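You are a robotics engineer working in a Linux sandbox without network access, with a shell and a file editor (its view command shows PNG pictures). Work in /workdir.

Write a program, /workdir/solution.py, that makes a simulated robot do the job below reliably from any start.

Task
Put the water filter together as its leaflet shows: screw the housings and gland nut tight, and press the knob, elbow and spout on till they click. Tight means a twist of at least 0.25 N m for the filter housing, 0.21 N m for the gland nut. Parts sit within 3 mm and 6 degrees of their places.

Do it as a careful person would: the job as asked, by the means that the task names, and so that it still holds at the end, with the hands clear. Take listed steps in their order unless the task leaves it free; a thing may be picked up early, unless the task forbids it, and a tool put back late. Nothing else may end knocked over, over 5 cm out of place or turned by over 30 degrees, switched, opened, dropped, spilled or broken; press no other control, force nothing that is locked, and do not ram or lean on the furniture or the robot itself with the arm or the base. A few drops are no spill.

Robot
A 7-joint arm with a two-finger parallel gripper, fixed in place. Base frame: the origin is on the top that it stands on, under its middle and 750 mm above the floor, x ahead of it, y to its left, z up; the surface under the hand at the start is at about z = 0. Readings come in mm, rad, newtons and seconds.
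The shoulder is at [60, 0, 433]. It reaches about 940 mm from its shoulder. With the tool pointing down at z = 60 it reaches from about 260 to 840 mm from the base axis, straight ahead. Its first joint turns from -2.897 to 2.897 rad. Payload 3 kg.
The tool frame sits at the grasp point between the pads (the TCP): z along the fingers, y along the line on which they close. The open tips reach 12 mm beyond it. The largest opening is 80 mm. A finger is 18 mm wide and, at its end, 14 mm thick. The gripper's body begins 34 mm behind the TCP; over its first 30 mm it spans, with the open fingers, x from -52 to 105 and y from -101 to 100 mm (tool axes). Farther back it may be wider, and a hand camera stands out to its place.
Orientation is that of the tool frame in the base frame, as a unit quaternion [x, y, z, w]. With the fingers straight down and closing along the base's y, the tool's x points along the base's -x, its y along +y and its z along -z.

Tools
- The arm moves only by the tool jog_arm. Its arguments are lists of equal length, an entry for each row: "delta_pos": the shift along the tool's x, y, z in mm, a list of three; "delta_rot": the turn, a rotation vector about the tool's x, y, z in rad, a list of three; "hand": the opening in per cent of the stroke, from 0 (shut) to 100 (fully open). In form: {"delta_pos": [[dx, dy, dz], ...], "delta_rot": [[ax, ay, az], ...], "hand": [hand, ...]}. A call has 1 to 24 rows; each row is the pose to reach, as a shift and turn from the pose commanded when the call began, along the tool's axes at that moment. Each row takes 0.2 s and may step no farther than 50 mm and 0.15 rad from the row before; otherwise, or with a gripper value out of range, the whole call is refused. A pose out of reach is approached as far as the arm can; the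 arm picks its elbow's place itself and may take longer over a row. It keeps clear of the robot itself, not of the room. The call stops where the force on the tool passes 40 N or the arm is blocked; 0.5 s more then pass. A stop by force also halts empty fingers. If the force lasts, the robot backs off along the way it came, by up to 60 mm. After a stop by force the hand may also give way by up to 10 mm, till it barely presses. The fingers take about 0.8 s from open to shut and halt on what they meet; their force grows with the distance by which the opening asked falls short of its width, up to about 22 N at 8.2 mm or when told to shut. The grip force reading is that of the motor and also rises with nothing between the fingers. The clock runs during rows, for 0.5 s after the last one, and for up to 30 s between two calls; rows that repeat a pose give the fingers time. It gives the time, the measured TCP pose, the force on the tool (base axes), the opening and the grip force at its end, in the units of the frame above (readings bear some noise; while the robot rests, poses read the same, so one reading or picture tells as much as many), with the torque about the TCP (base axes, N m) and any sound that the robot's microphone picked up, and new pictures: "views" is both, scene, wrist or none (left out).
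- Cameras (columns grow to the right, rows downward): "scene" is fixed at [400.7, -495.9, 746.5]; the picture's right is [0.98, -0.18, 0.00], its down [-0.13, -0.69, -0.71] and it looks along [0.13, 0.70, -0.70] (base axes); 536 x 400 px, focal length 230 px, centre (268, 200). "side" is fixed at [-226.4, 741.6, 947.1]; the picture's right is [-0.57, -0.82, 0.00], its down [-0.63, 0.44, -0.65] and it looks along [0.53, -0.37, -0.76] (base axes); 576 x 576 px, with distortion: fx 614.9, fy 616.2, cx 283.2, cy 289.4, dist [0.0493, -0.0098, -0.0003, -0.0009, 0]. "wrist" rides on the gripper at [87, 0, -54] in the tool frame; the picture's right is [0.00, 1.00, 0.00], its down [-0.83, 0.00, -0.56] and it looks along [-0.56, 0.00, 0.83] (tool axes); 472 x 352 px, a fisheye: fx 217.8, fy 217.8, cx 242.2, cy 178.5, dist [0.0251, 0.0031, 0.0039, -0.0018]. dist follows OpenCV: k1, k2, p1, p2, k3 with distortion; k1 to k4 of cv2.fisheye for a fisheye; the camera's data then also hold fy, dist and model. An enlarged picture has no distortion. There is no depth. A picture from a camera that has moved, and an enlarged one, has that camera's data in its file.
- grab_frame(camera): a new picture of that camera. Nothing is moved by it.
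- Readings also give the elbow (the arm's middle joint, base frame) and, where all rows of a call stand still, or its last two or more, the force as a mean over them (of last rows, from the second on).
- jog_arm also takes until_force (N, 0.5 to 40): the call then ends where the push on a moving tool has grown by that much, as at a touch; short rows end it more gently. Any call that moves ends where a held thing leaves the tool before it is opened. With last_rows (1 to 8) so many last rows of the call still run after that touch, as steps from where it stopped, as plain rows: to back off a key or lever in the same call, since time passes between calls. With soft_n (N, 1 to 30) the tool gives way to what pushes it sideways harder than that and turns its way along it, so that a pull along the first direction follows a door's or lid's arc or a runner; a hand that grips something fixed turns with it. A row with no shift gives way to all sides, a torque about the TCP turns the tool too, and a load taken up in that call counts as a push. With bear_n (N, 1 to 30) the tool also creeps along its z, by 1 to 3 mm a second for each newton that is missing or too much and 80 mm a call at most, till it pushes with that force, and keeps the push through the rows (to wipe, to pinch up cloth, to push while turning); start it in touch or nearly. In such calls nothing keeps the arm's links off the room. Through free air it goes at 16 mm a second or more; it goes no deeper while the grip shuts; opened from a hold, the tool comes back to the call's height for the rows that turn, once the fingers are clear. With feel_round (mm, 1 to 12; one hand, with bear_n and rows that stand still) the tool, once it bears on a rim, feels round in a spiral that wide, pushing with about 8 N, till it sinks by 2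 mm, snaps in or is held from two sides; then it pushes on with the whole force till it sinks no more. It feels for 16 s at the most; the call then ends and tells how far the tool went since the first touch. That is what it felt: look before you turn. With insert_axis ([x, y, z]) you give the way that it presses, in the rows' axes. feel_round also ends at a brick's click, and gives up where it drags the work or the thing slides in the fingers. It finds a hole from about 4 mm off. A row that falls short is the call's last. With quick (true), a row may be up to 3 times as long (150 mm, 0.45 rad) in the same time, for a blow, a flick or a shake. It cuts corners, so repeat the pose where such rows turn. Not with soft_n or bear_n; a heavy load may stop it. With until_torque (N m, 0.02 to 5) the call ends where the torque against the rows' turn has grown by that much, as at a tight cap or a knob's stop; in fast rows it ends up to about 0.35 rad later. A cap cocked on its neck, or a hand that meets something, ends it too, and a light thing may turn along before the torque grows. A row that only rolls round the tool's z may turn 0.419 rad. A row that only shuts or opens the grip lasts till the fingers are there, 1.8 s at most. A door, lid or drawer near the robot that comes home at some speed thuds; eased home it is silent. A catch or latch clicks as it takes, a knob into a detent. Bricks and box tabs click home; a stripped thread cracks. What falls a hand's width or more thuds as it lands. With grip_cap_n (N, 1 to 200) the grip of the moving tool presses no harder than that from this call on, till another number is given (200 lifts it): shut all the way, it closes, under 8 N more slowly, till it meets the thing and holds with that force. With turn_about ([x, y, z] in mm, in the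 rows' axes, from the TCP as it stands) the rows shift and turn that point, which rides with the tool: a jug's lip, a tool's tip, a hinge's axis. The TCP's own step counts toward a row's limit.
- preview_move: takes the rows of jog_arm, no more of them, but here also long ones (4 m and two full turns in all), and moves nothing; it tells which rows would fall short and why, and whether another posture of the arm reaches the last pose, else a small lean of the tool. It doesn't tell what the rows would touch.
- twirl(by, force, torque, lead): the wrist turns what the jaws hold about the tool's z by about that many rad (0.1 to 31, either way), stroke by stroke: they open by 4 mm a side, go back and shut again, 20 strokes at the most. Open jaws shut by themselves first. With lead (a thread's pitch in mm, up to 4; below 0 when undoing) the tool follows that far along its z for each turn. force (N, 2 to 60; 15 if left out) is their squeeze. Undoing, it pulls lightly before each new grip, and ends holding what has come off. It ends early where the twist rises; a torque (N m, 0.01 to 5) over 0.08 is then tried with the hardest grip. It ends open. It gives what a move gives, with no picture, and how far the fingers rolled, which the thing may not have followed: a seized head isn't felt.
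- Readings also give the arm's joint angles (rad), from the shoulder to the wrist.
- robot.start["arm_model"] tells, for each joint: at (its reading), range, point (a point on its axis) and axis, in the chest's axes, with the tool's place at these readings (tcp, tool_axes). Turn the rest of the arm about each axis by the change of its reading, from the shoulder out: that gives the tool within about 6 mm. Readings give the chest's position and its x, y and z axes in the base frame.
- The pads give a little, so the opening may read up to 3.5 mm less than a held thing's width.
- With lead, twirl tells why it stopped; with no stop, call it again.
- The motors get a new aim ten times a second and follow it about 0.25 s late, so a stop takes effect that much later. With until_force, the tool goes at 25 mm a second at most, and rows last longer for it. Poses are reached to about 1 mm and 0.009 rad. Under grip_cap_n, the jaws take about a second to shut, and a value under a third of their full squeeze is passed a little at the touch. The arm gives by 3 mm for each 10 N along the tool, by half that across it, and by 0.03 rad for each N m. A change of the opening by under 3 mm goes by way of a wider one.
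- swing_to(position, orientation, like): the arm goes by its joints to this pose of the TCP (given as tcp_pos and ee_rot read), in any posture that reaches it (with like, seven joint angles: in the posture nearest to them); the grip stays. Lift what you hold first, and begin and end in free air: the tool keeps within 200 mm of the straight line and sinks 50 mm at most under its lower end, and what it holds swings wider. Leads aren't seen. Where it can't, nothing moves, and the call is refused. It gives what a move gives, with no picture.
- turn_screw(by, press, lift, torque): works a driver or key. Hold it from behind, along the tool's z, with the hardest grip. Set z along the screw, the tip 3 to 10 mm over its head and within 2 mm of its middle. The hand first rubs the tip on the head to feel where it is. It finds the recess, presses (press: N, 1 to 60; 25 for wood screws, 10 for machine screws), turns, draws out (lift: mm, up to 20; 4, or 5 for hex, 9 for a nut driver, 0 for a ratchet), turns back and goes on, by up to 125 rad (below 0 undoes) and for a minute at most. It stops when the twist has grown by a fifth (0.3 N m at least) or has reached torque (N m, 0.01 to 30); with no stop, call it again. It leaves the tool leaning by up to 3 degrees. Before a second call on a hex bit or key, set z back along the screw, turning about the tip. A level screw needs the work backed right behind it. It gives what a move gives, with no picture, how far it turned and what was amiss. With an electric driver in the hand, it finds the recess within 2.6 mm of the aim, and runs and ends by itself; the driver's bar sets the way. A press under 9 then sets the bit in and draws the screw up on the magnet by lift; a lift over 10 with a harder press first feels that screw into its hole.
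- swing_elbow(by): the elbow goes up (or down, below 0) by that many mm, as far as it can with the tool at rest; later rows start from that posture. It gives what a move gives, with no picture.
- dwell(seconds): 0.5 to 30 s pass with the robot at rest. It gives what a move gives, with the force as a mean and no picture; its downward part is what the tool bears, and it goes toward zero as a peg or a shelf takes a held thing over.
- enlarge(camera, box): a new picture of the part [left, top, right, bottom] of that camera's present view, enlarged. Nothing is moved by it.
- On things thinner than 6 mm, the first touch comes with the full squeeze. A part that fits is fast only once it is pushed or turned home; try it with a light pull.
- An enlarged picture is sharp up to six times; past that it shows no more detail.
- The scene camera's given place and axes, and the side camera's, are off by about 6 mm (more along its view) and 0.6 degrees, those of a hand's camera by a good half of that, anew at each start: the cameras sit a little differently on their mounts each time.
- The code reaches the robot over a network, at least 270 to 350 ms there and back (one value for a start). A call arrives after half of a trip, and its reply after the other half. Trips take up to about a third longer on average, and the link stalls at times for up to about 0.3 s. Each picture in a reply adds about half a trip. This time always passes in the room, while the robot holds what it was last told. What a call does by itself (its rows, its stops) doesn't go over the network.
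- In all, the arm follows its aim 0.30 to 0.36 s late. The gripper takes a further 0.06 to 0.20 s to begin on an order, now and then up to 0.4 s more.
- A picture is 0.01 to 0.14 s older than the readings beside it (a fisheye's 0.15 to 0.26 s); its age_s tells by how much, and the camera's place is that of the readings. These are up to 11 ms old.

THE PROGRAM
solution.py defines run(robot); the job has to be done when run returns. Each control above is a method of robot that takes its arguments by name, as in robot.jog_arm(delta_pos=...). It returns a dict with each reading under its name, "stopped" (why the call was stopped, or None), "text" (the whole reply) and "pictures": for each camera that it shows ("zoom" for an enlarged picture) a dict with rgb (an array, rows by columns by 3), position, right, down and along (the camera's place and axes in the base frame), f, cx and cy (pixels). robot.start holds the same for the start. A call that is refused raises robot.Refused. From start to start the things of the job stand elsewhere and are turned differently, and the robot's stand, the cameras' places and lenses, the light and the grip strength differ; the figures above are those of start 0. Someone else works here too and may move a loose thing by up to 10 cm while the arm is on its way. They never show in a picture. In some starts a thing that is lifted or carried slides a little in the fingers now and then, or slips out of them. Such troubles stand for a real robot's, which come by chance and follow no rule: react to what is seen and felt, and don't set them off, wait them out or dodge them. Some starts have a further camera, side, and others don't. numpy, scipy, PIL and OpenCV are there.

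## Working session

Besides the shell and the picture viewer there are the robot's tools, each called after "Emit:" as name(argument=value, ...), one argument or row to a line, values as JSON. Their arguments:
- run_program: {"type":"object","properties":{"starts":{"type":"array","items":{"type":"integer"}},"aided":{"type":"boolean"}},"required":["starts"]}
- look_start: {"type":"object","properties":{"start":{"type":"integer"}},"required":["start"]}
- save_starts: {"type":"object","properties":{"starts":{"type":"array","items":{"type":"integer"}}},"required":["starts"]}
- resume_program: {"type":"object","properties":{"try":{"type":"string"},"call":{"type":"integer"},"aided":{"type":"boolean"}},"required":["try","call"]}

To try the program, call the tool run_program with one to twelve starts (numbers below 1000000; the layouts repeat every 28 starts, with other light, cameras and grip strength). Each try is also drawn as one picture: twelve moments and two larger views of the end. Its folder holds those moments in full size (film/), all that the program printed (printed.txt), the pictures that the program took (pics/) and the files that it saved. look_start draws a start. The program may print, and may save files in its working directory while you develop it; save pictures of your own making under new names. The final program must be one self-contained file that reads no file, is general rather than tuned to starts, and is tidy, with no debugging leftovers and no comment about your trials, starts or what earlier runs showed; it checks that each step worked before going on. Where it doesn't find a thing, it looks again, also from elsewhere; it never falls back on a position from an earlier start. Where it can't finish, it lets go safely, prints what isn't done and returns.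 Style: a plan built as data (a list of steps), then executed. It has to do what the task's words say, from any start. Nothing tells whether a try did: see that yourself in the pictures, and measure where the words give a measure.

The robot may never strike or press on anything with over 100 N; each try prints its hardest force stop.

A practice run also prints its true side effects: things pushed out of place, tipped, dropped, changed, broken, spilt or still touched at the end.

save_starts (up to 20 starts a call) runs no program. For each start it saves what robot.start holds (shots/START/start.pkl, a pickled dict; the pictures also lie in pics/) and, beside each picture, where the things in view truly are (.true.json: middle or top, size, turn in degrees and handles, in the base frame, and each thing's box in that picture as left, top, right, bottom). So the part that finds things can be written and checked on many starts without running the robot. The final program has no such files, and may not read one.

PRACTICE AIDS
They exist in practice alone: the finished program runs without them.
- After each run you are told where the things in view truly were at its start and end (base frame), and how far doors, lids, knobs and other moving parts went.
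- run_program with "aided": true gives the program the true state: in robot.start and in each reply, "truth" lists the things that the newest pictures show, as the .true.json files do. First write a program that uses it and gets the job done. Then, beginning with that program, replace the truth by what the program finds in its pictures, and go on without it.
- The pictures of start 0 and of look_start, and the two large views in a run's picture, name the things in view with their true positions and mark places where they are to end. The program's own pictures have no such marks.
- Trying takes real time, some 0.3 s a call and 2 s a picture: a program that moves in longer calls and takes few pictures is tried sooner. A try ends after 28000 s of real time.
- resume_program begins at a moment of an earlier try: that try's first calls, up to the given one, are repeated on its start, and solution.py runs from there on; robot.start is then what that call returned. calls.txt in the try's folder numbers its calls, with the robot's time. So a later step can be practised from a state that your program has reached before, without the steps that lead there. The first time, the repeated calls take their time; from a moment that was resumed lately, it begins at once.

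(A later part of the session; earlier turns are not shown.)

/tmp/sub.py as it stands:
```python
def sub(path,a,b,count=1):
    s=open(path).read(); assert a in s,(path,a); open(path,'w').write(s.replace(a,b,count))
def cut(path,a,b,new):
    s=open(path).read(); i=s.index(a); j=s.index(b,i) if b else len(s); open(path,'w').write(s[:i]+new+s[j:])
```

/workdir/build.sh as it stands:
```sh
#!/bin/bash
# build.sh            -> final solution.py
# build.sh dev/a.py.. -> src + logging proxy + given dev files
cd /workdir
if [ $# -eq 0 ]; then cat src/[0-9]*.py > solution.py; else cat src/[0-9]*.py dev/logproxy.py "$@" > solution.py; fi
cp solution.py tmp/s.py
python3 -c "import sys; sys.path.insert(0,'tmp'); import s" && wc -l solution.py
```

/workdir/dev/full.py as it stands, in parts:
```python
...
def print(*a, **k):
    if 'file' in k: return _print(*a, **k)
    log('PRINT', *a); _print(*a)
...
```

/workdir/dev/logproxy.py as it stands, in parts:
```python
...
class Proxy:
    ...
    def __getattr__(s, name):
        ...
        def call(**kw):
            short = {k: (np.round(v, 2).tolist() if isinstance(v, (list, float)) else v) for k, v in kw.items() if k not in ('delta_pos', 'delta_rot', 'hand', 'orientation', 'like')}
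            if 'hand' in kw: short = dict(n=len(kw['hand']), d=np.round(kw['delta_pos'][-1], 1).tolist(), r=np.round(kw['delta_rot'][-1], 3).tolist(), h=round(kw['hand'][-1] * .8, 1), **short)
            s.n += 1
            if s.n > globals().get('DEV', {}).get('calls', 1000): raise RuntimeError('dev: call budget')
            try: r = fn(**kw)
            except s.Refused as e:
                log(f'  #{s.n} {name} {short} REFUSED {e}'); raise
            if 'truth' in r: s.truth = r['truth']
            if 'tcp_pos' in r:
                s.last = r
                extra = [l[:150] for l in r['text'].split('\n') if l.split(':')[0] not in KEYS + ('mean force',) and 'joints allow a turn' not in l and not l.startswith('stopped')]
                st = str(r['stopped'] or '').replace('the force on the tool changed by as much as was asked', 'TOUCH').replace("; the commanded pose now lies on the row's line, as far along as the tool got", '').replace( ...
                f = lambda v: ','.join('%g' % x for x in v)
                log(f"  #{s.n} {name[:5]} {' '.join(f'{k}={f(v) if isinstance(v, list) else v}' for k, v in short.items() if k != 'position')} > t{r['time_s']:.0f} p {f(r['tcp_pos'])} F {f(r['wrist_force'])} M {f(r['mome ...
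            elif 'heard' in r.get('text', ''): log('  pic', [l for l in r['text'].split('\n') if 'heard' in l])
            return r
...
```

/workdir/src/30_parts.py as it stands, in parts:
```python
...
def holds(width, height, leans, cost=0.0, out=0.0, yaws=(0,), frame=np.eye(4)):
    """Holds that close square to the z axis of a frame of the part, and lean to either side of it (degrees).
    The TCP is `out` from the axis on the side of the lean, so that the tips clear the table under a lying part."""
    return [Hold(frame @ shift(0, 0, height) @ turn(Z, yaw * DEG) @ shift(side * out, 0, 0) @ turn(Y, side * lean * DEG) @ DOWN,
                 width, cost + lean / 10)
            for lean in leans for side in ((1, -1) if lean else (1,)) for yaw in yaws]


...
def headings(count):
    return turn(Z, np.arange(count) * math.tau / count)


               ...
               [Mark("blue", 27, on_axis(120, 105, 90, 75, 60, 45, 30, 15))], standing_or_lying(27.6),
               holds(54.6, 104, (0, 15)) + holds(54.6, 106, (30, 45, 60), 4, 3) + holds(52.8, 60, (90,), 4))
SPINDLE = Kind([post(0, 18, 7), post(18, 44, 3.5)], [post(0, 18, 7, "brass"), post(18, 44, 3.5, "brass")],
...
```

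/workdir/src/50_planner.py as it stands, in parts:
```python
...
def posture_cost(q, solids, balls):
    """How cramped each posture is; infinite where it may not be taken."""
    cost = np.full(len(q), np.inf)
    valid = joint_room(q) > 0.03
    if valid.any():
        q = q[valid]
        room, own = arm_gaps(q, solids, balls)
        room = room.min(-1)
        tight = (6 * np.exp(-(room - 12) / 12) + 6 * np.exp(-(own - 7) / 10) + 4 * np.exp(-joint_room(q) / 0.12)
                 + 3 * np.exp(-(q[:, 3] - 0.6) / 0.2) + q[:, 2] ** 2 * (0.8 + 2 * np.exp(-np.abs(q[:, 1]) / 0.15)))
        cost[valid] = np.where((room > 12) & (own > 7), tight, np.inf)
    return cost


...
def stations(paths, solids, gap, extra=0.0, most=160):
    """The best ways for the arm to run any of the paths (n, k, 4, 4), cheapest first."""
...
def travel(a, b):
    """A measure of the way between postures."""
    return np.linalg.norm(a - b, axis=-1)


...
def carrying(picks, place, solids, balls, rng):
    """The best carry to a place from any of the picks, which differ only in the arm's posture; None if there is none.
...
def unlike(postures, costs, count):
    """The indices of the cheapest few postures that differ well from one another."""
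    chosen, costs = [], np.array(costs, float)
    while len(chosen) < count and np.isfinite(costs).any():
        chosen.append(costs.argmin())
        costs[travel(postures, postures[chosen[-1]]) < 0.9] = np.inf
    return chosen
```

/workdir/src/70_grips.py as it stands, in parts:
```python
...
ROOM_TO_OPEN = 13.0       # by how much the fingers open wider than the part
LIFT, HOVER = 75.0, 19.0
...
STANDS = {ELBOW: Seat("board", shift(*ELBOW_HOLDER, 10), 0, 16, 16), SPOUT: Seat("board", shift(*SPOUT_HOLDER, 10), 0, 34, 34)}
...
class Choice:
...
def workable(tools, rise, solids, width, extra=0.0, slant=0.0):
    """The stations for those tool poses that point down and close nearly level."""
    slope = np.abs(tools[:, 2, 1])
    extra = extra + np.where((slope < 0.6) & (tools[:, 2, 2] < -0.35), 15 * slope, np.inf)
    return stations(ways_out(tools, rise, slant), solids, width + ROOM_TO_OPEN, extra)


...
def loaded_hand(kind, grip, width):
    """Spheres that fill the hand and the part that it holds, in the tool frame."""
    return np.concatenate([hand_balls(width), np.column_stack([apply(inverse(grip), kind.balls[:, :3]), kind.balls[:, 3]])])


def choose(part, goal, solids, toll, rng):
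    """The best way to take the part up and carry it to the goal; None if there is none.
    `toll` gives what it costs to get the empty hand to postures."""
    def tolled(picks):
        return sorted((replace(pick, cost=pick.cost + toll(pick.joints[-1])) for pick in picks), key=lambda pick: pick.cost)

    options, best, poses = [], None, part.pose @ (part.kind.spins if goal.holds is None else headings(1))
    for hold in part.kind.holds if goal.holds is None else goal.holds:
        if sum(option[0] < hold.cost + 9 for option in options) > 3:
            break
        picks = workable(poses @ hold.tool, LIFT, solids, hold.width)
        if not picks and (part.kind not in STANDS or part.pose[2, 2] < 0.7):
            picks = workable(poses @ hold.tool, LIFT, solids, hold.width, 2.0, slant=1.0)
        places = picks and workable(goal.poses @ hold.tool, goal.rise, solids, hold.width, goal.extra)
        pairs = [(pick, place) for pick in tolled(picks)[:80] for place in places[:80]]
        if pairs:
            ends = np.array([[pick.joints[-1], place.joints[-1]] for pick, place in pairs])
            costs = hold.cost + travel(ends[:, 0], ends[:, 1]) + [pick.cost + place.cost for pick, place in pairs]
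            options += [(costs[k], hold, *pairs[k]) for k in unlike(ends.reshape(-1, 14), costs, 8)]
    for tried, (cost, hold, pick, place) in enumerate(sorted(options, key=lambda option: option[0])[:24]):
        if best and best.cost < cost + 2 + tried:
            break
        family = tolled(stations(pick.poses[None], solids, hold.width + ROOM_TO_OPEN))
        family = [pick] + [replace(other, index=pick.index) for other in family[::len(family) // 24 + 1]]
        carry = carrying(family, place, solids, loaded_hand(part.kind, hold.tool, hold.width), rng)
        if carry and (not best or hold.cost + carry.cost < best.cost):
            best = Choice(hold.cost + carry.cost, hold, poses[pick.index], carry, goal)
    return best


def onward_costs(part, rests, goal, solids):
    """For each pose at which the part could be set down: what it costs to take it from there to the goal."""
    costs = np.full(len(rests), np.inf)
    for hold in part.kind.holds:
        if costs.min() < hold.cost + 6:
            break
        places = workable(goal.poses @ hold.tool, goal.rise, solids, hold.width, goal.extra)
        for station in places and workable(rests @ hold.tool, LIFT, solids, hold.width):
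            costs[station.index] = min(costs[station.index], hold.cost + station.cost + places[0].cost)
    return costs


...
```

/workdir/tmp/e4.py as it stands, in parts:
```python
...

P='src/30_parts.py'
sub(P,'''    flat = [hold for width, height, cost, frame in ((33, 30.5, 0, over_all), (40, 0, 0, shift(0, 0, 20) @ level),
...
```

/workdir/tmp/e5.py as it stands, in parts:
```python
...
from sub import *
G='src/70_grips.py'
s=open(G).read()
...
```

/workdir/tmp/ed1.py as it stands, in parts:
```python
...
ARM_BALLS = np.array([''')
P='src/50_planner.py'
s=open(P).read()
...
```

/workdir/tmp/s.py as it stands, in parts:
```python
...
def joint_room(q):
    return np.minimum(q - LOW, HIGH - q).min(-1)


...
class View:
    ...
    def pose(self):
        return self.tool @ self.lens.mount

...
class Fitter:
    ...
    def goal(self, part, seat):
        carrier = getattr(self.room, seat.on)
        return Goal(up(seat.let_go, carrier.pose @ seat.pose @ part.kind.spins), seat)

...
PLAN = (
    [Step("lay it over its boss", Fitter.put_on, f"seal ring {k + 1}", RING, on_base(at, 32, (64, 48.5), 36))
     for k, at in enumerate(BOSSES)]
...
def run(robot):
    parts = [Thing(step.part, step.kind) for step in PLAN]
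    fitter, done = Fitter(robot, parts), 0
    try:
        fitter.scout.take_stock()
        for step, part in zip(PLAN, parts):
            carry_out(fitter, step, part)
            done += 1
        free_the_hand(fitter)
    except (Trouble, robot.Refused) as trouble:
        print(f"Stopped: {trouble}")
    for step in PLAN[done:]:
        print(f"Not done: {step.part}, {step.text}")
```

```bash
cd /workdir && python3 - <<'E'
import sys; sys.path.insert(0,'dev')
from sub import *
G='src/70_grips.py'
cut(G,'    options, best, poses = [], None','def onward_costs','''    def options(hold):
        picks = workable(poses @ hold.tool, LIFT, solids, hold.width)
        if not picks and (part.kind not in STANDS or part.pose[2, 2] < 0.7):
            picks = workable(poses @ hold.tool, LIFT, solids, hold.width, 2.0, slant=1.0)
        places = picks and workable(goal.poses @ hold.tool, goal.rise, solids, hold.width, goal.extra)
        pairs = [(pick, place) for pick in tolled(picks)[:80] for place in places[:80]]
        ends = np.reshape([[pick.joints[-1], place.joints[-1]] for pick, place in pairs], (-1, 14))
        costs = hold.cost + travel(ends[:, :7], ends[:, 7:]) + [pick.cost + place.cost for pick, place in pairs]
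        return [(costs[k] + 1.5 * rank, hold, *pairs[k]) for rank, k in enumerate(unlike(ends, costs, 8))]

    poses = part.pose @ (part.kind.spins if goal.holds is None else headings(1))
    untried, queue, best = list(part.kind.holds if goal.holds is None else goal.holds), [], None
    for _ in range(30):
        while untried and untried[0].cost + 7 < min([np.inf if best is None else best.cost] + [option[0] for option in queue]):
            queue = sorted(queue + options(untried.pop(0)), key=lambda option: option[0])
        if not queue or (best and best.cost < queue[0][0] + 2):
            break
        _, hold, pick, place = queue.pop(0)
        family = tolled(stations(pick.poses[None], solids, hold.width + ROOM_TO_OPEN))
        family = [pick] + [replace(other, index=pick.index) for other in family[::len(family) // 24 + 1]]
        carry = carrying(family, place, solids, loaded_hand(part.kind, hold.tool, hold.width), rng)
        if carry and (not best or hold.cost + carry.cost < best.cost):
            best = Choice(hold.cost + carry.cost, hold, poses[pick.index], carry, goal)
    return best


''')
sub('src/30_parts.py','holds(54.6, 104, (0, 15)) + holds(54.6, 106, (30, 45, 60), 4, 3)','holds(54.6, 104, (0, 15)) + holds(54.6, 106, (30,), 1, 3) + holds(54.6, 106, (45, 60), 4, 3)')
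sub('src/50_planner.py','''+ 4 * np.exp(-joint_room(q) / 0.12)
                 + 3''','''+ 4 * np.exp(-joint_room(q) / 0.12)
                 + 6 * np.exp(-joint_room(q) / 0.04) + 3''')
E
./build.sh; (python3 tmp/t7.py 9 14 4 8 > tmp/fa.txt 2>&1 &  python3 tmp/t7.py 24 19 17 0 > tmp/fb.txt 2>&1; wait); cat tmp/fa.txt tmp/fb.txt | sort -n | sed 's/rin [0-9/]* rin [0-9/]* rin/rin/' | cut -c1-230
```

```text
1901 solution.py
0: rin 8 whi 5 bla 13/15 ora 7 hou 5 [3.0/0 2] hou 6 [3.0/0 4] hou 11/15 [1.6/0 6] spi 12 nut 21/42 [0.45/36 10] kno 20/30 elb 52/45w33> 12/25w16 spo 10/30  20s
4: rin 8 whi 8 bla 9 ora 8 hou 13/15 [0.8/0 6] hou 12/30 [1.6/0 6] hou 12/30 [1.6/0 7] spi 11 nut 19/30 [0.25/36 9] kno 12 elb 114/86w15> 62/90w40> 38/65w33> 14/25w16 spo 10/30  32s
8: rin 10 whi 8 bla 9 ora 8/15 hou 9/15 [0.8/0 5] hou 10/30 [3.0/0 8] hou 14/30 [0.8/0 6] spi 13 nut 15 [0.45/36 10] kno 12 elb 74/90w40> 43/35w33> 14/25w16 spo 11/30  23s
9: rin 9 whi 8/15 bla 9 ora 9/15 hou 10/30 [1.6/0 6] hou 13/30 [0.8/0 6] hou 16/30 [0.8/0 8] spi 12 nut 13 [0.45/36 9] kno 12/16 elb 72/90w33> 47/55w33> 12/35w16 spo 10/30  25s
14: rin 9 whi 9 bla 8/15 ora 10 hou 11/15 [1.6/0 6] hou 13/30 [0.8/0 6] hou 15/30 [0.8/0 8] spi 12 nut 16 [0.45/36 9] kno 12/16 elb 73/90w40> 45/55w33> 12/35w16 spo 10/30  20s
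17: rin 10 whi 7 bla 8/15 ora 9 hou 8/15 [1.6/0 6] hou 13/30 [0.8/0 6] hou 15/30 [0.8/0 8] spi 12 nut 12 [0.45/36 9] kno 11 elb 73/90w40> 47/45w33> 12/35w16 spo 10/30  22s
19: rin 10 whi 8 bla 12/15 ora 10/15 hou 10/30 [1.6/0 6] hou 13/30 [0.8/0 6] hou 15/30 [0.8/0 8] spi 12 nut 15 [0.45/36 9] kno 11/16 elb 67/90w40> 44/35w33> 13/35w16 spo 10/30  24s
24: rin 8 whi 9 bla 10 ora 11 hou 13/30 [0.8/0 6] hou 14/30 [0.8/0 8] hou 12/30 [1.6/0 7] spi 48/90> 18/60 nut 11 [1.0/28 5] kno 9 elb 104/90w10> 45/55w33> 14/35w16 spo 8/15  29s
```

```bash
cd /workdir && sed -i "s/get('calls', 1000)/get('calls', 1300)/" dev/logproxy.py && ./build.sh dev/full.py && cat > sum.sh <<'E'
#!/bin/bash
# sum.sh RUN : one summary per start
for d in /workdir/runs/*$1_start*; do f=$d/out.txt; echo -n "${d##*_}: "
grep -E '^LOWER' $f | awk '{for(i=1;i<=NF;i++) if($i=="calls") printf "%s%s%s ", substr($3,1,2), substr($(i-1),1,1), $(i+1)}'
echo "| $(grep ^END $f) calls $(grep -c '^  #' $f)"
grep -E '^(PRINT|CRASH)' $f | grep -v "Not done" | cut -c1-120 | uniq -c | head -8
python3 - $f <<'P'
import sys,re,numpy as np
want={'seal ring':[(-100,0,34),(-18,0,34),(64,0,34)],'white':[(-100,0,91)],'black':[(-18,0,91)],'orange':[(64,0,91)],'housing':[(-100,0,96),(-18,0,96),(64,0,96)],'spindle':[(140,-26,54)],'nut':[(140,-26,46)],'knob':[(140,-26,73)],'elbow':[(-170.3,0,52)],'spout':[(140,-2,109)]}
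bad=[];n=0
for l in open(sys.argv[1]):
    m=re.match(r'FINAL (.*) \[(.*)\] (\S+) (\S+)',l)
    if m:
        p=np.array(m.group(2).split(),float)
        for k,w in want.items():
            if k in m.group(1):
                n+=1; e=min((p-x for x in np.array(w)),key=np.linalg.norm)
                if np.linalg.norm(e[:2])>2.5 or abs(e[2])>1.1 or float(m.group(3))>2: bad.append(f'{k}{e.round(1).tolist()}t{m.group(3)}')
                if k in('elbow','spout'): bad.append(f'{k} yaw {m.group(4)}')
print('     final',n,' '.join(bad)[:300])
P
done
E
chmod +x sum.sh; ./sum.sh 033 | grep final | head -12
```

```text
2007 solution.py
     final 14 spout[286.5, 162.0, -23.0]t1 spout yaw 257 elbow[488.7, 179.6, -22.0]t1 elbow yaw 17
     final 14 spout yaw 359 elbow yaw 359
     final 14 spout[221.9, 128.4, -23.0]t1 spout yaw 269 elbow yaw 0
     final 14 spout yaw 2 elbow yaw 2
     final 14 spout yaw 0 elbow yaw 0
     final 14 knob[245.7, 52.7, -49.0]t86 spout[216.8, 123.1, -23.0]t1 spout yaw 274 elbow[666.9, -64.1, -44.0]t90 elbow yaw 310
     final 14 spout yaw 359 elbow yaw 0
     final 14 spindle[84.5, 128.8, -47.0]t90 housing[-39.9, 109.1, -36.0]t0 housing[-164.7, -16.0, -36.0]t0 nut[117.3, 76.9, -29.0]t0 knob[49.7, 122.6, -63.0]t0 spout[273.6, 106.3, -23.0]t1 spout yaw 269 elbow[677.6, -3.6, -44.0]t90 elbow yaw 290
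     final 14 spout[221.8, 115.3, -23.0]t1 spout yaw 269 elbow[116.8, 205.9, -43.0]t59 elbow yaw 41
     final 14 spout[263.2, 124.0, -23.0]t1 spout yaw 281 elbow[591.7, 163.1, -39.0]t87 elbow yaw 257
     final 14 spout yaw 0 elbow yaw 0
     final 14 spout yaw 0 elbow yaw 0
```

Emit:
run_program(
  starts=[2,5,8,11,24,14,22,7],
  aided=true,
)

```text
start 2: the program ran to its end; ended at 1394 s after 530 calls; force stops 0; side effects: none; picture: runs/041_start2/film.png
truly, at the start (base frame, mm): seal ring middle [21.0, -290.0, 20.0], turned -135.0 degrees; white cartridge middle [383.0, 195.0, 43.0], turned 107.0 degrees; seal ring middle [-35.0, -346.0, 20.0], turned -135.0 degrees; black cartridge middle [532.0, 146.0, 43.0], turned 135.0 degrees; seal ring middle [-92.0, -403.0, 20.0], turned -135.0 degrees; orange cartridge middle [507.0, -35.0, 43.0], turned -126.0 degrees; valve spindle middle [0.0, -409.0, 32.0], turned 112.0 degrees; filter housing middle [212.0, 71.0, 60.0], turned 129.0 degrees; filter housing middle [471.0, 212.0, 60.0], turned 39.0 degrees; filter housing middle [406.0, -154.0, 60.0], turned -179.0 degrees; gland nut middle [-80.0, -284.0, 7.0], turned 87.0 degrees; valve knob middle [-211.0, -359.0, 10.0], turned 94.0 degrees; swivel spout middle [52.0, -493.0, 86.0], turned 135.0 degrees; inlet elbow middle [191.0, -466.0, 8.0], turned -106.0 degrees; water filter leaflet middle [444.0, -365.0, 133.0], turned -137.0 degrees; filter parts board middle [23.0, -405.0, 22.0], turned -135.0 degrees
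truly, at the end (base frame, mm): seal ring middle [185.0, -188.0, 34.0], turned -126.0 degrees; white cartridge middle [301.0, -73.0, 91.0], turned 32.0 degrees; seal ring middle [302.0, -72.0, 34.0], turned -116.0 degrees; black cartridge middle [244.0, -131.0, 91.0], turned -149.0 degrees; seal ring middle [243.0, -130.0, 34.0], turned -156.0 degrees; orange cartridge middle [185.0, -188.0, 91.0], turned -31.0 degrees; valve spindle middle [112.0, -223.0, 54.0], turned 65.0 degrees; filter housing middle [185.0, -188.0, 96.0], turned 35.0 degrees; filter housing middle [302.0, -73.0, 96.0], turned 6.0 degrees; filter housing middle [243.0, -130.0, 96.0], turned -173.0 degrees; gland nut middle [113.0, -223.0, 46.0], turned 149.0 degrees; valve knob middle [112.0, -223.0, 73.0], turned 58.0 degrees; swivel spout middle [129.0, -240.0, 109.0], turned -135.0 degrees; inlet elbow middle [352.0, -24.0, 52.0], turned -136.0 degrees; filter base middle [231.0, -143.0, 32.0], turned -135.0 degrees; filter parts board middle [23.0, -405.0, 22.0], turned -135.0 degrees

start 5: the program ran to its end; ended at 2897 s after 1300 calls; force stops 0; side effects: none; picture: runs/041_start5/film.png
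truly, at the start (base frame, mm): seal ring middle [79.0, -223.0, 20.0], turned -133.0 degrees; white cartridge middle [565.0, 262.0, 43.0], turned -41.0 degrees; seal ring middle [24.0, -282.0, 20.0], turned -133.0 degrees; black cartridge middle [689.0, 127.0, 43.0], turned -30.0 degrees; seal ring middle [-30.0, -340.0, 20.0], turned -133.0 degrees; orange cartridge middle [412.0, 226.0, 43.0], turned 179.0 degrees; valve spindle middle [369.0, -153.0, 22.0], turned -86.0 degrees; filter housing middle [220.0, 39.0, 60.0], turned -124.0 degrees; filter housing middle [472.0, 168.0, 60.0], turned -1.0 degrees; filter housing middle [366.0, 318.0, 60.0], turned 55.0 degrees; gland nut middle [257.0, -453.0, 7.0], turned -27.0 degrees; valve knob middle [-58.0, -188.0, 10.0], turned 58.0 degrees; swivel spout middle [117.0, -425.0, 86.0], turned 137.0 degrees; inlet elbow middle [196.0, -305.0, 18.0], turned 107.0 degrees; water filter leaflet middle [526.0, -253.0, 133.0], turned -128.0 degrees
truly, at the end (base frame, mm): seal ring middle [251.0, -120.0, 34.0], turned -56.0 degrees; white cartridge middle [369.0, -5.0, 91.0], turned -107.0 degrees; seal ring middle [369.0, -5.0, 34.0], turned -85.0 degrees; black cartridge middle [310.0, -63.0, 91.0], turned 64.0 degrees; seal ring middle [310.0, -62.0, 34.0], turned -89.0 degrees; orange cartridge middle [251.0, -120.0, 91.0], turned -96.0 degrees; valve spindle middle [178.0, -154.0, 54.0], turned -77.0 degrees; filter housing middle [251.0, -120.0, 96.0], turned 103.0 degrees; filter housing middle [310.0, -63.0, 96.0], turned -24.0 degrees; filter housing middle [369.0, -5.0, 96.0], turned -38.0 degrees; gland nut middle [178.0, -154.0, 46.0], turned -33.0 degrees; valve knob middle [178.0, -154.0, 73.0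], turned 42.0 degrees; swivel spout middle [117.0, -425.0, 86.0], turned 137.0 degrees; inlet elbow middle [419.0, 44.0, 52.0], turned -136.0 degrees; filter parts board middle [85.0, -338.0, 22.0], turned -133.0 degrees; filter base middle [297.0, -75.0, 32.0], turned -136.0 degrees
gland nut: the gland nut does not get tight
gland nut: the gland nut does not get tight
gland nut: the gland nut does not get tight
CRASH

start 8: the program ran to its end; ended at 2227 s after 887 calls; force stops 0; side effects: none; picture: runs/041_start8/film.png
truly, at the start (base frame, mm): seal ring middle [113.0, -188.0, 20.0], turned -86.0 degrees; white cartridge middle [71.0, 562.0, 43.0], turned 60.0 degrees; seal ring middle [118.0, -268.0, 20.0], turned -86.0 degrees; black cartridge middle [87.0, 367.0, 43.0], turned -144.0 degrees; seal ring middle [123.0, -348.0, 20.0], turned -86.0 degrees; orange cartridge middle [434.0, 353.0, 43.0], turned -131.0 degrees; valve spindle middle [172.0, -287.0, 32.0], turned 177.0 degrees; filter housing middle [463.0, 451.0, 60.0], turned -51.0 degrees; filter housing middle [386.0, 173.0, 60.0], turned 65.0 degrees; filter housing middle [251.0, 355.0, 60.0], turned 99.0 degrees; gland nut middle [388.0, -60.0, 7.0], turned 51.0 degrees; valve knob middle [479.0, -253.0, 10.0], turned 8.0 degrees; swivel spout middle [286.0, -299.0, 86.0], turned -176.0 degrees; inlet elbow middle [378.0, 87.0, 8.0], turned -1.0 degrees; water filter leaflet middle [540.0, 81.0, 133.0], turned -90.0 degrees; filter base middle [265.0, 110.0, 32.0], turned -90.0 degrees
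truly, at the end (base frame, mm): seal ring middle [264.0, 46.0, 34.0], turned -41.0 degrees; white cartridge middle [265.0, 210.0, 91.0], turned 150.0 degrees; seal ring middle [265.0, 211.0, 34.0], turned -11.0 degrees; black cartridge middle [265.0, 128.0, 91.0], turned -84.0 degrees; seal ring middle [265.0, 128.0, 34.0], turned -71.0 degrees; orange cartridge middle [264.0, 46.0, 91.0], turned -31.0 degrees; valve spindle middle [238.0, -30.0, 54.0], turned 165.0 degrees; filter housing middle [264.0, 46.0, 96.0], turned 0.0 degrees; filter housing middle [265.0, 128.0, 96.0], turned 77.0 degrees; filter housing middle [265.0, 210.0, 96.0], turned 71.0 degrees; gland nut middle [238.0, -30.0, 46.0], turned -127.0 degrees; valve knob middle [238.0, -30.0, 73.0], turned -171.0 degrees; swivel spout middle [262.0, -30.0, 109.0], turned -90.0 degrees; inlet elbow middle [265.0, 281.0, 52.0], turned -90.0 degrees; filter base middle [264.0, 110.0, 32.0], turned -90.0 degrees; water filter leaflet middle [540.0, 81.0, 133.0], turned -90.0 degrees
valve spindle: the valve spindle could not be carried to its place
inlet elbow: the inlet elbow slipped out of the fingers
inlet elbow: the inlet elbow slipped out of the fingers

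start 11: the program ran to its end; ended at 1681 s after 625 calls; force stops 0; side effects: none; picture: runs/041_start11/film.png
truly, at the start (base frame, mm): seal ring middle [46.0, -236.0, 20.0], turned -137.0 degrees; white cartridge middle [439.0, 98.0, 43.0], turned 13.0 degrees; seal ring middle [-13.0, -290.0, 20.0], turned -137.0 degrees; black cartridge middle [258.0, 65.0, 43.0], turned -16.0 degrees; seal ring middle [-71.0, -345.0, 20.0], turned -137.0 degrees; orange cartridge middle [260.0, 196.0, 43.0], turned -47.0 degrees; valve spindle middle [81.0, -595.0, 22.0], turned -164.0 degrees; filter housing middle [611.0, -96.0, 60.0], turned -47.0 degrees; filter housing middle [488.0, -57.0, 60.0], turned -15.0 degrees; filter housing middle [540.0, 126.0, 60.0], turned -147.0 degrees; gland nut middle [95.0, -330.0, 17.0], turned -61.0 degrees; valve knob middle [284.0, -241.0, 10.0], turned -18.0 degrees; swivel spout middle [69.0, -439.0, 86.0], turned 133.0 degrees; inlet elbow middle [-54.0, -481.0, 8.0], turned -77.0 degrees; water filter leaflet middle [438.0, -355.0, 133.0], turned -141.0 degrees; filter parts board middle [43.0, -350.0, 22.0], turned -137.0 degrees
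truly, at the end (base frame, mm): seal ring middle [219.0, -155.0, 34.0], turned -56.0 degrees; white cartridge middle [336.0, -39.0, 91.0], turned -12.0 degrees; seal ring middle [277.0, -98.0, 34.0], turned -126.0 degrees; black cartridge middle [278.0, -98.0, 91.0], turned -21.0 degrees; seal ring middle [336.0, -40.0, 34.0], turned -76.0 degrees; orange cartridge middle [219.0, -155.0, 91.0], turned -131.0 degrees; valve spindle middle [147.0, -190.0, 54.0], turned -151.0 degrees; filter housing middle [219.0, -155.0, 96.0], turned -100.0 degrees; filter housing middle [336.0, -40.0, 96.0], turned -18.0 degrees; filter housing middle [278.0, -97.0, 96.0], turned -175.0 degrees; gland nut middle [147.0, -190.0, 46.0], turned 37.0 degrees; valve knob middle [147.0, -190.0, 73.0], turned 86.0 degrees; swivel spout middle [164.0, -207.0, 109.0], turned -135.0 degrees; inlet elbow middle [386.0, 10.0, 52.0], turned -134.0 degrees; filter base middle [265.0, -110.0, 32.0], turned -135.0 degrees; filter parts board middle [43.0, -351.0, 22.0], turned -137.0 degrees
valve spindle: the valve spindle could not be carried to its place

start 24: the program ran to its end; ended at 1788 s after 703 calls; force stops 0; side effects: none; picture: runs/041_start24/film.png
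truly, at the start (base frame, mm): seal ring middle [203.0, -322.0, 20.0], turned -93.0 degrees; white cartridge middle [371.0, 142.0, 43.0], turned -136.0 degrees; seal ring middle [199.0, -402.0, 20.0], turned -93.0 degrees; black cartridge middle [264.0, 231.0, 43.0], turned -136.0 degrees; seal ring middle [195.0, -482.0, 20.0], turned -93.0 degrees; orange cartridge middle [192.0, 219.0, 43.0], turned 159.0 degrees; valve spindle middle [366.0, -263.0, 7.0], turned 177.0 degrees; filter housing middle [382.0, 19.0, 60.0], turned 127.0 degrees; filter housing middle [382.0, 323.0, 60.0], turned -80.0 degrees; filter housing middle [127.0, 298.0, 60.0], turned 69.0 degrees; gland nut middle [313.0, -294.0, 17.0], turned 90.0 degrees; valve knob middle [361.0, -228.0, 10.0], turned -151.0 degrees; swivel spout middle [361.0, -452.0, 86.0], turned 177.0 degrees; inlet elbow middle [250.0, -542.0, 8.0], turned -162.0 degrees; water filter leaflet middle [545.0, 68.0, 133.0], turned -87.0 degrees; filter base middle [265.0, -40.0, 32.0], turned -90.0 degrees
truly, at the end (base frame, mm): seal ring middle [265.0, -102.0, 34.0], turned 0.0 degrees; white cartridge middle [263.0, 62.0, 91.0], turned -126.0 degrees; seal ring middle [263.0, 62.0, 34.0], turned 81.0 degrees; black cartridge middle [265.0, -20.0, 91.0], turned 176.0 degrees; seal ring middle [264.0, -20.0, 34.0], turned 50.0 degrees; orange cartridge middle [265.0, -103.0, 91.0], turned 80.0 degrees; valve spindle middle [240.0, -178.0, 54.0], turned -103.0 degrees; filter housing middle [265.0, -102.0, 96.0], turned 139.0 degrees; filter housing middle [264.0, -20.0, 96.0], turned -97.0 degrees; filter housing middle [263.0, 62.0, 96.0], turned -8.0 degrees; gland nut middle [240.0, -178.0, 46.0], turned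 84.0 degrees; valve knob middle [240.0, -178.0, 73.0], turned -170.0 degrees; swivel spout middle [264.0, -178.0, 109.0], turned -90.0 degrees; inlet elbow middle [262.0, 132.0, 52.0], turned -89.0 degrees; filter base middle [264.0, -38.0, 32.0], turned -89.0 degrees; filter parts board middle [281.0, -406.0, 22.0], turned -93.0 degrees

start 14: the program ran to its end; ended at 1883 s after 736 calls; force stops 1, the hardest at 40 N; side effects: none; picture: runs/041_start14/film.png
truly, at the start (base frame, mm): seal ring middle [216.0, -186.0, 20.0], turned -93.0 degrees; white cartridge middle [322.0, 321.0, 43.0], turned -75.0 degrees; seal ring middle [212.0, -266.0, 20.0], turned -93.0 degrees; black cartridge middle [390.0, 120.0, 43.0], turned 26.0 degrees; seal ring middle [208.0, -346.0, 20.0], turned -93.0 degrees; orange cartridge middle [156.0, 340.0, 43.0], turned -66.0 degrees; valve spindle middle [43.0, -272.0, 22.0], turned -68.0 degrees; filter housing middle [241.0, 297.0, 60.0], turned 167.0 degrees; filter housing middle [451.0, 303.0, 60.0], turned 8.0 degrees; filter housing middle [369.0, 454.0, 60.0], turned 90.0 degrees; gland nut middle [463.0, -278.0, 7.0], turned 72.0 degrees; valve knob middle [542.0, -378.0, 10.0], turned -108.0 degrees; swivel spout middle [375.0, -316.0, 86.0], turned 177.0 degrees; inlet elbow middle [295.0, -226.0, 18.0], turned 90.0 degrees; filter parts board middle [294.0, -270.0, 22.0], turned -93.0 degrees; water filter leaflet middle [568.0, -5.0, 133.0], turned -85.0 degrees
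truly, at the end (base frame, mm): seal ring middle [265.0, 159.0, 34.0], turned -51.0 degrees; white cartridge middle [265.0, 159.0, 91.0], turned -164.0 degrees; seal ring middle [262.0, -5.0, 34.0], turned -91.0 degrees; black cartridge middle [264.0, 77.0, 91.0], turned -56.0 degrees; seal ring middle [264.0, 76.0, 34.0], turned -100.0 degrees; orange cartridge middle [263.0, -5.0, 91.0], turned 24.0 degrees; valve spindle middle [237.0, -81.0, 54.0], turned -30.0 degrees; filter housing middle [263.0, -5.0, 96.0], turned 119.0 degrees; filter housing middle [264.0, 77.0, 96.0], turned -10.0 degrees; filter housing middle [264.0, 159.0, 96.0], turned 12.0 degrees; gland nut middle [236.0, -81.0, 46.0], turned 64.0 degrees; valve knob middle [237.0, -81.0, 73.0], turned 62.0 degrees; swivel spout middle [260.0, -82.0, 109.0], turned -90.0 degrees; inlet elbow middle [265.0, 229.0, 52.0], turned -91.0 degrees; filter base middle [263.0, 59.0, 32.0], turned -90.0 degrees; filter parts board middle [294.0, -270.0, 22.0], turned -93.0 degrees
gland nut: the gland nut slipped out of the fingers

start 22: the program ran to its end; ended at 1763 s after 694 calls; force stops 0; side effects: none; picture: runs/041_start22/film.png
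truly, at the start (base frame, mm): seal ring middle [92.0, -219.0, 20.0], turned -135.0 degrees; white cartridge middle [565.0, 260.0, 43.0], turned 98.0 degrees; seal ring middle [35.0, -276.0, 20.0], turned -135.0 degrees; black cartridge middle [489.0, -77.0, 43.0], turned 130.0 degrees; seal ring middle [-21.0, -332.0, 20.0], turned -135.0 degrees; orange cartridge middle [704.0, -20.0, 43.0], turned -178.0 degrees; valve spindle middle [257.0, -295.0, 22.0], turned 71.0 degrees; filter housing middle [266.0, 89.0, 60.0], turned -44.0 degrees; filter housing middle [389.0, 169.0, 60.0], turned 68.0 degrees; filter housing middle [485.0, 315.0, 60.0], turned 56.0 degrees; gland nut middle [338.0, -207.0, 7.0], turned 42.0 degrees; valve knob middle [-19.0, -435.0, 10.0], turned 154.0 degrees; swivel spout middle [122.0, -422.0, 86.0], turned 135.0 degrees; inlet elbow middle [86.0, -501.0, 8.0], turned -74.0 degrees; water filter leaflet middle [530.0, -266.0, 133.0], turned -139.0 degrees; filter base middle [301.0, -74.0, 32.0], turned -135.0 degrees
truly, at the end (base frame, mm): seal ring middle [312.0, -61.0, 34.0], turned -116.0 degrees; white cartridge middle [370.0, -4.0, 91.0], turned -168.0 degrees; seal ring middle [370.0, -3.0, 34.0], turned -106.0 degrees; black cartridge middle [311.0, -61.0, 91.0], turned -105.0 degrees; seal ring middle [253.0, -118.0, 34.0], turned -86.0 degrees; orange cartridge middle [253.0, -119.0, 91.0], turned -64.0 degrees; valve spindle middle [181.0, -154.0, 54.0], turned 134.0 degrees; filter housing middle [370.0, -4.0, 96.0], turned -126.0 degrees; filter housing middle [312.0, -61.0, 96.0], turned 35.0 degrees; filter housing middle [253.0, -119.0, 96.0], turned 33.0 degrees; gland nut middle [181.0, -154.0, 46.0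], turned 14.0 degrees; valve knob middle [181.0, -154.0, 73.0], turned -61.0 degrees; swivel spout middle [198.0, -171.0, 109.0], turned -135.0 degrees; inlet elbow middle [421.0, 46.0, 52.0], turned -138.0 degrees; filter base middle [299.0, -74.0, 32.0], turned -135.0 degrees; filter parts board middle [93.0, -334.0, 22.0], turned -135.0 degrees

start 7: the program ran to its end; ended at 1831 s after 723 calls; force stops 0; side effects: none; picture: runs/041_start7/film.png
truly, at the start (base frame, mm): seal ring middle [14.0, -307.0, 20.0], turned -135.0 degrees; white cartridge middle [432.0, -141.0, 43.0], turned 25.0 degrees; seal ring middle [-43.0, -364.0, 20.0], turned -135.0 degrees; black cartridge middle [412.0, 10.0, 43.0], turned -52.0 degrees; seal ring middle [-99.0, -421.0, 20.0], turned -135.0 degrees; orange cartridge middle [312.0, 178.0, 43.0], turned -94.0 degrees; valve spindle middle [308.0, -266.0, 22.0], turned 138.0 degrees; filter housing middle [272.0, 89.0, 60.0], turned -61.0 degrees; filter housing middle [576.0, -129.0, 60.0], turned 68.0 degrees; filter housing middle [433.0, 107.0, 60.0], turned -119.0 degrees; gland nut middle [173.0, -609.0, 7.0], turned -90.0 degrees; valve knob middle [-46.0, -573.0, 10.0], turned 40.0 degrees; swivel spout middle [45.0, -509.0, 86.0], turned 135.0 degrees; inlet elbow middle [-106.0, -519.0, 8.0], turned 176.0 degrees; water filter leaflet middle [397.0, -398.0, 133.0], turned -134.0 degrees; filter base middle [230.0, -145.0, 32.0], turned -135.0 degrees
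truly, at the end (base frame, mm): seal ring middle [241.0, -132.0, 34.0], turned -145.0 degrees; white cartridge middle [299.0, -73.0, 91.0], turned -100.0 degrees; seal ring middle [299.0, -74.0, 34.0], turned -96.0 degrees; black cartridge middle [241.0, -131.0, 91.0], turned -87.0 degrees; seal ring middle [183.0, -189.0, 34.0], turned -150.0 degrees; orange cartridge middle [183.0, -189.0, 91.0], turned 170.0 degrees; valve spindle middle [111.0, -225.0, 54.0], turned 22.0 degrees; filter housing middle [300.0, -74.0, 96.0], turned -84.0 degrees; filter housing middle [183.0, -189.0, 96.0], turned 4.0 degrees; filter housing middle [241.0, -132.0, 96.0], turned -162.0 degrees; gland nut middle [111.0, -224.0, 46.0], turned 113.0 degrees; valve knob middle [111.0, -225.0, 73.0], turned -143.0 degrees; swivel spout middle [128.0, -241.0, 109.0], turned -136.0 degrees; inlet elbow middle [349.0, -24.0, 52.0], turned -133.0 degrees; filter base middle [229.0, -144.0, 32.0], turned -135.0 degrees; filter parts board middle [16.0, -422.0, 22.0], turned -135.0 degrees
gland nut: the gland nut slipped out of the fingers
inlet elbow: the inlet elbow slipped out of the fingers
inlet elbow: the inlet elbow slipped out of the fingers
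```

```bash
cd /workdir && ls && wc -l src/* && ./sum.sh 041 | cut -c1-200 | head -150
```

```text
build.sh
calls.sh
dev
from.sh
last.sh
lg.sh
mont.py
out.txt
pics
runs
shots
solution.py
src
start0
sum.sh
tmp
  177 src/10_geometry.py
  140 src/20_kinematics.py
   71 src/25_outline.py
  176 src/30_parts.py
   68 src/40_arm.py
  208 src/45_vision.py
  118 src/47_room.py
  163 src/50_planner.py
  188 src/60_scout.py
  142 src/70_grips.py
  368 src/80_fitter.py
   82 src/90_plan.py
 1901 total
start11: riT3 riT3 riT3 caT3 caT2 caT3 hoT3 hoT3 hoT3 spT2 spT3 nuT4 knT2 elT3 spT3 | END t1681 cpu 79 calls 514
      1 PRINT valve spindle: the valve spindle could not be carried to its place
     final 14 spout yaw 0 elbow yaw 1
start14: riT2 riT2 riT2 caT3 caT2 caT2 hoT3 hoT3 hoT3 spT2 nuT2 knT3 elT2 elT3 elT3 spT2 | END t1883 cpu 93 calls 624
      1 PRINT gland nut: the gland nut slipped out of the fingers
     final 14 spout yaw 0 elbow yaw 359
start2: riT2 riT2 riT2 caT3 caT2 caT2 hoT3 hoT3 hoT3 spT2 nuT3 knT2 elT2 spT3 | END t1393 cpu 63 calls 434
     final 14 spout yaw 1 elbow yaw 0
start22: riT2 riT2 riT2 caT2 caT2 caT2 hoT3 hoT3 hoT3 spT3 nuT3 knT2 elT2 elT2 spT3 | END t1763 cpu 67 calls 595
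     final 14 spout yaw 0 elbow yaw 357
start24: riT3 riT3 riT2 caT2 caT2 caT2 hoT3 hoT3 hoT3 spT2 spT2 nuT3 knT2 elT2 elT3 elT2 spT3 | END t1788 cpu 87 calls 594
     final 14 spout yaw 359 elbow yaw 0
start5: riT2 riT2 riT2 caT2 caT3 caT2 hoT3 hoT3 hoT3 spT2 nuT2 knT2 elT2 elT3 elT2 | END t2896 cpu 125 calls 1163
      3 PRINT gland nut: the gland nut does not get tight
      1 CRASH Traceback (most recent call last):
     final 14 spout[232.5, 128.9, -23.0]t1 spout yaw 273 elbow yaw 0
start7: riT2 riT2 riT2 caT2 caT3 caT2 hoT3 hoT3 hoT3 spT3 nuT2 knT3 elT2 elT2 spT3 | END t1831 cpu 120 calls 588
      1 PRINT gland nut: the gland nut slipped out of the fingers
      2 PRINT inlet elbow: the inlet elbow slipped out of the fingers
     final 14 spout yaw 359 elbow yaw 2
start8: riT2 riT3 riT2 caT2 caT2 caT2 hoT3 hoT3 hoT3 spT2 nuT4 knT3 elT2 elT3 elT3 elT3 elT3 spT3 | END t2227 cpu 172 calls 737
      1 PRINT valve spindle: the valve spindle could not be carried to its place
      2 PRINT inlet elbow: the inlet elbow slipped out of the fingers
     final 14 spout yaw 0 elbow yaw 0
```

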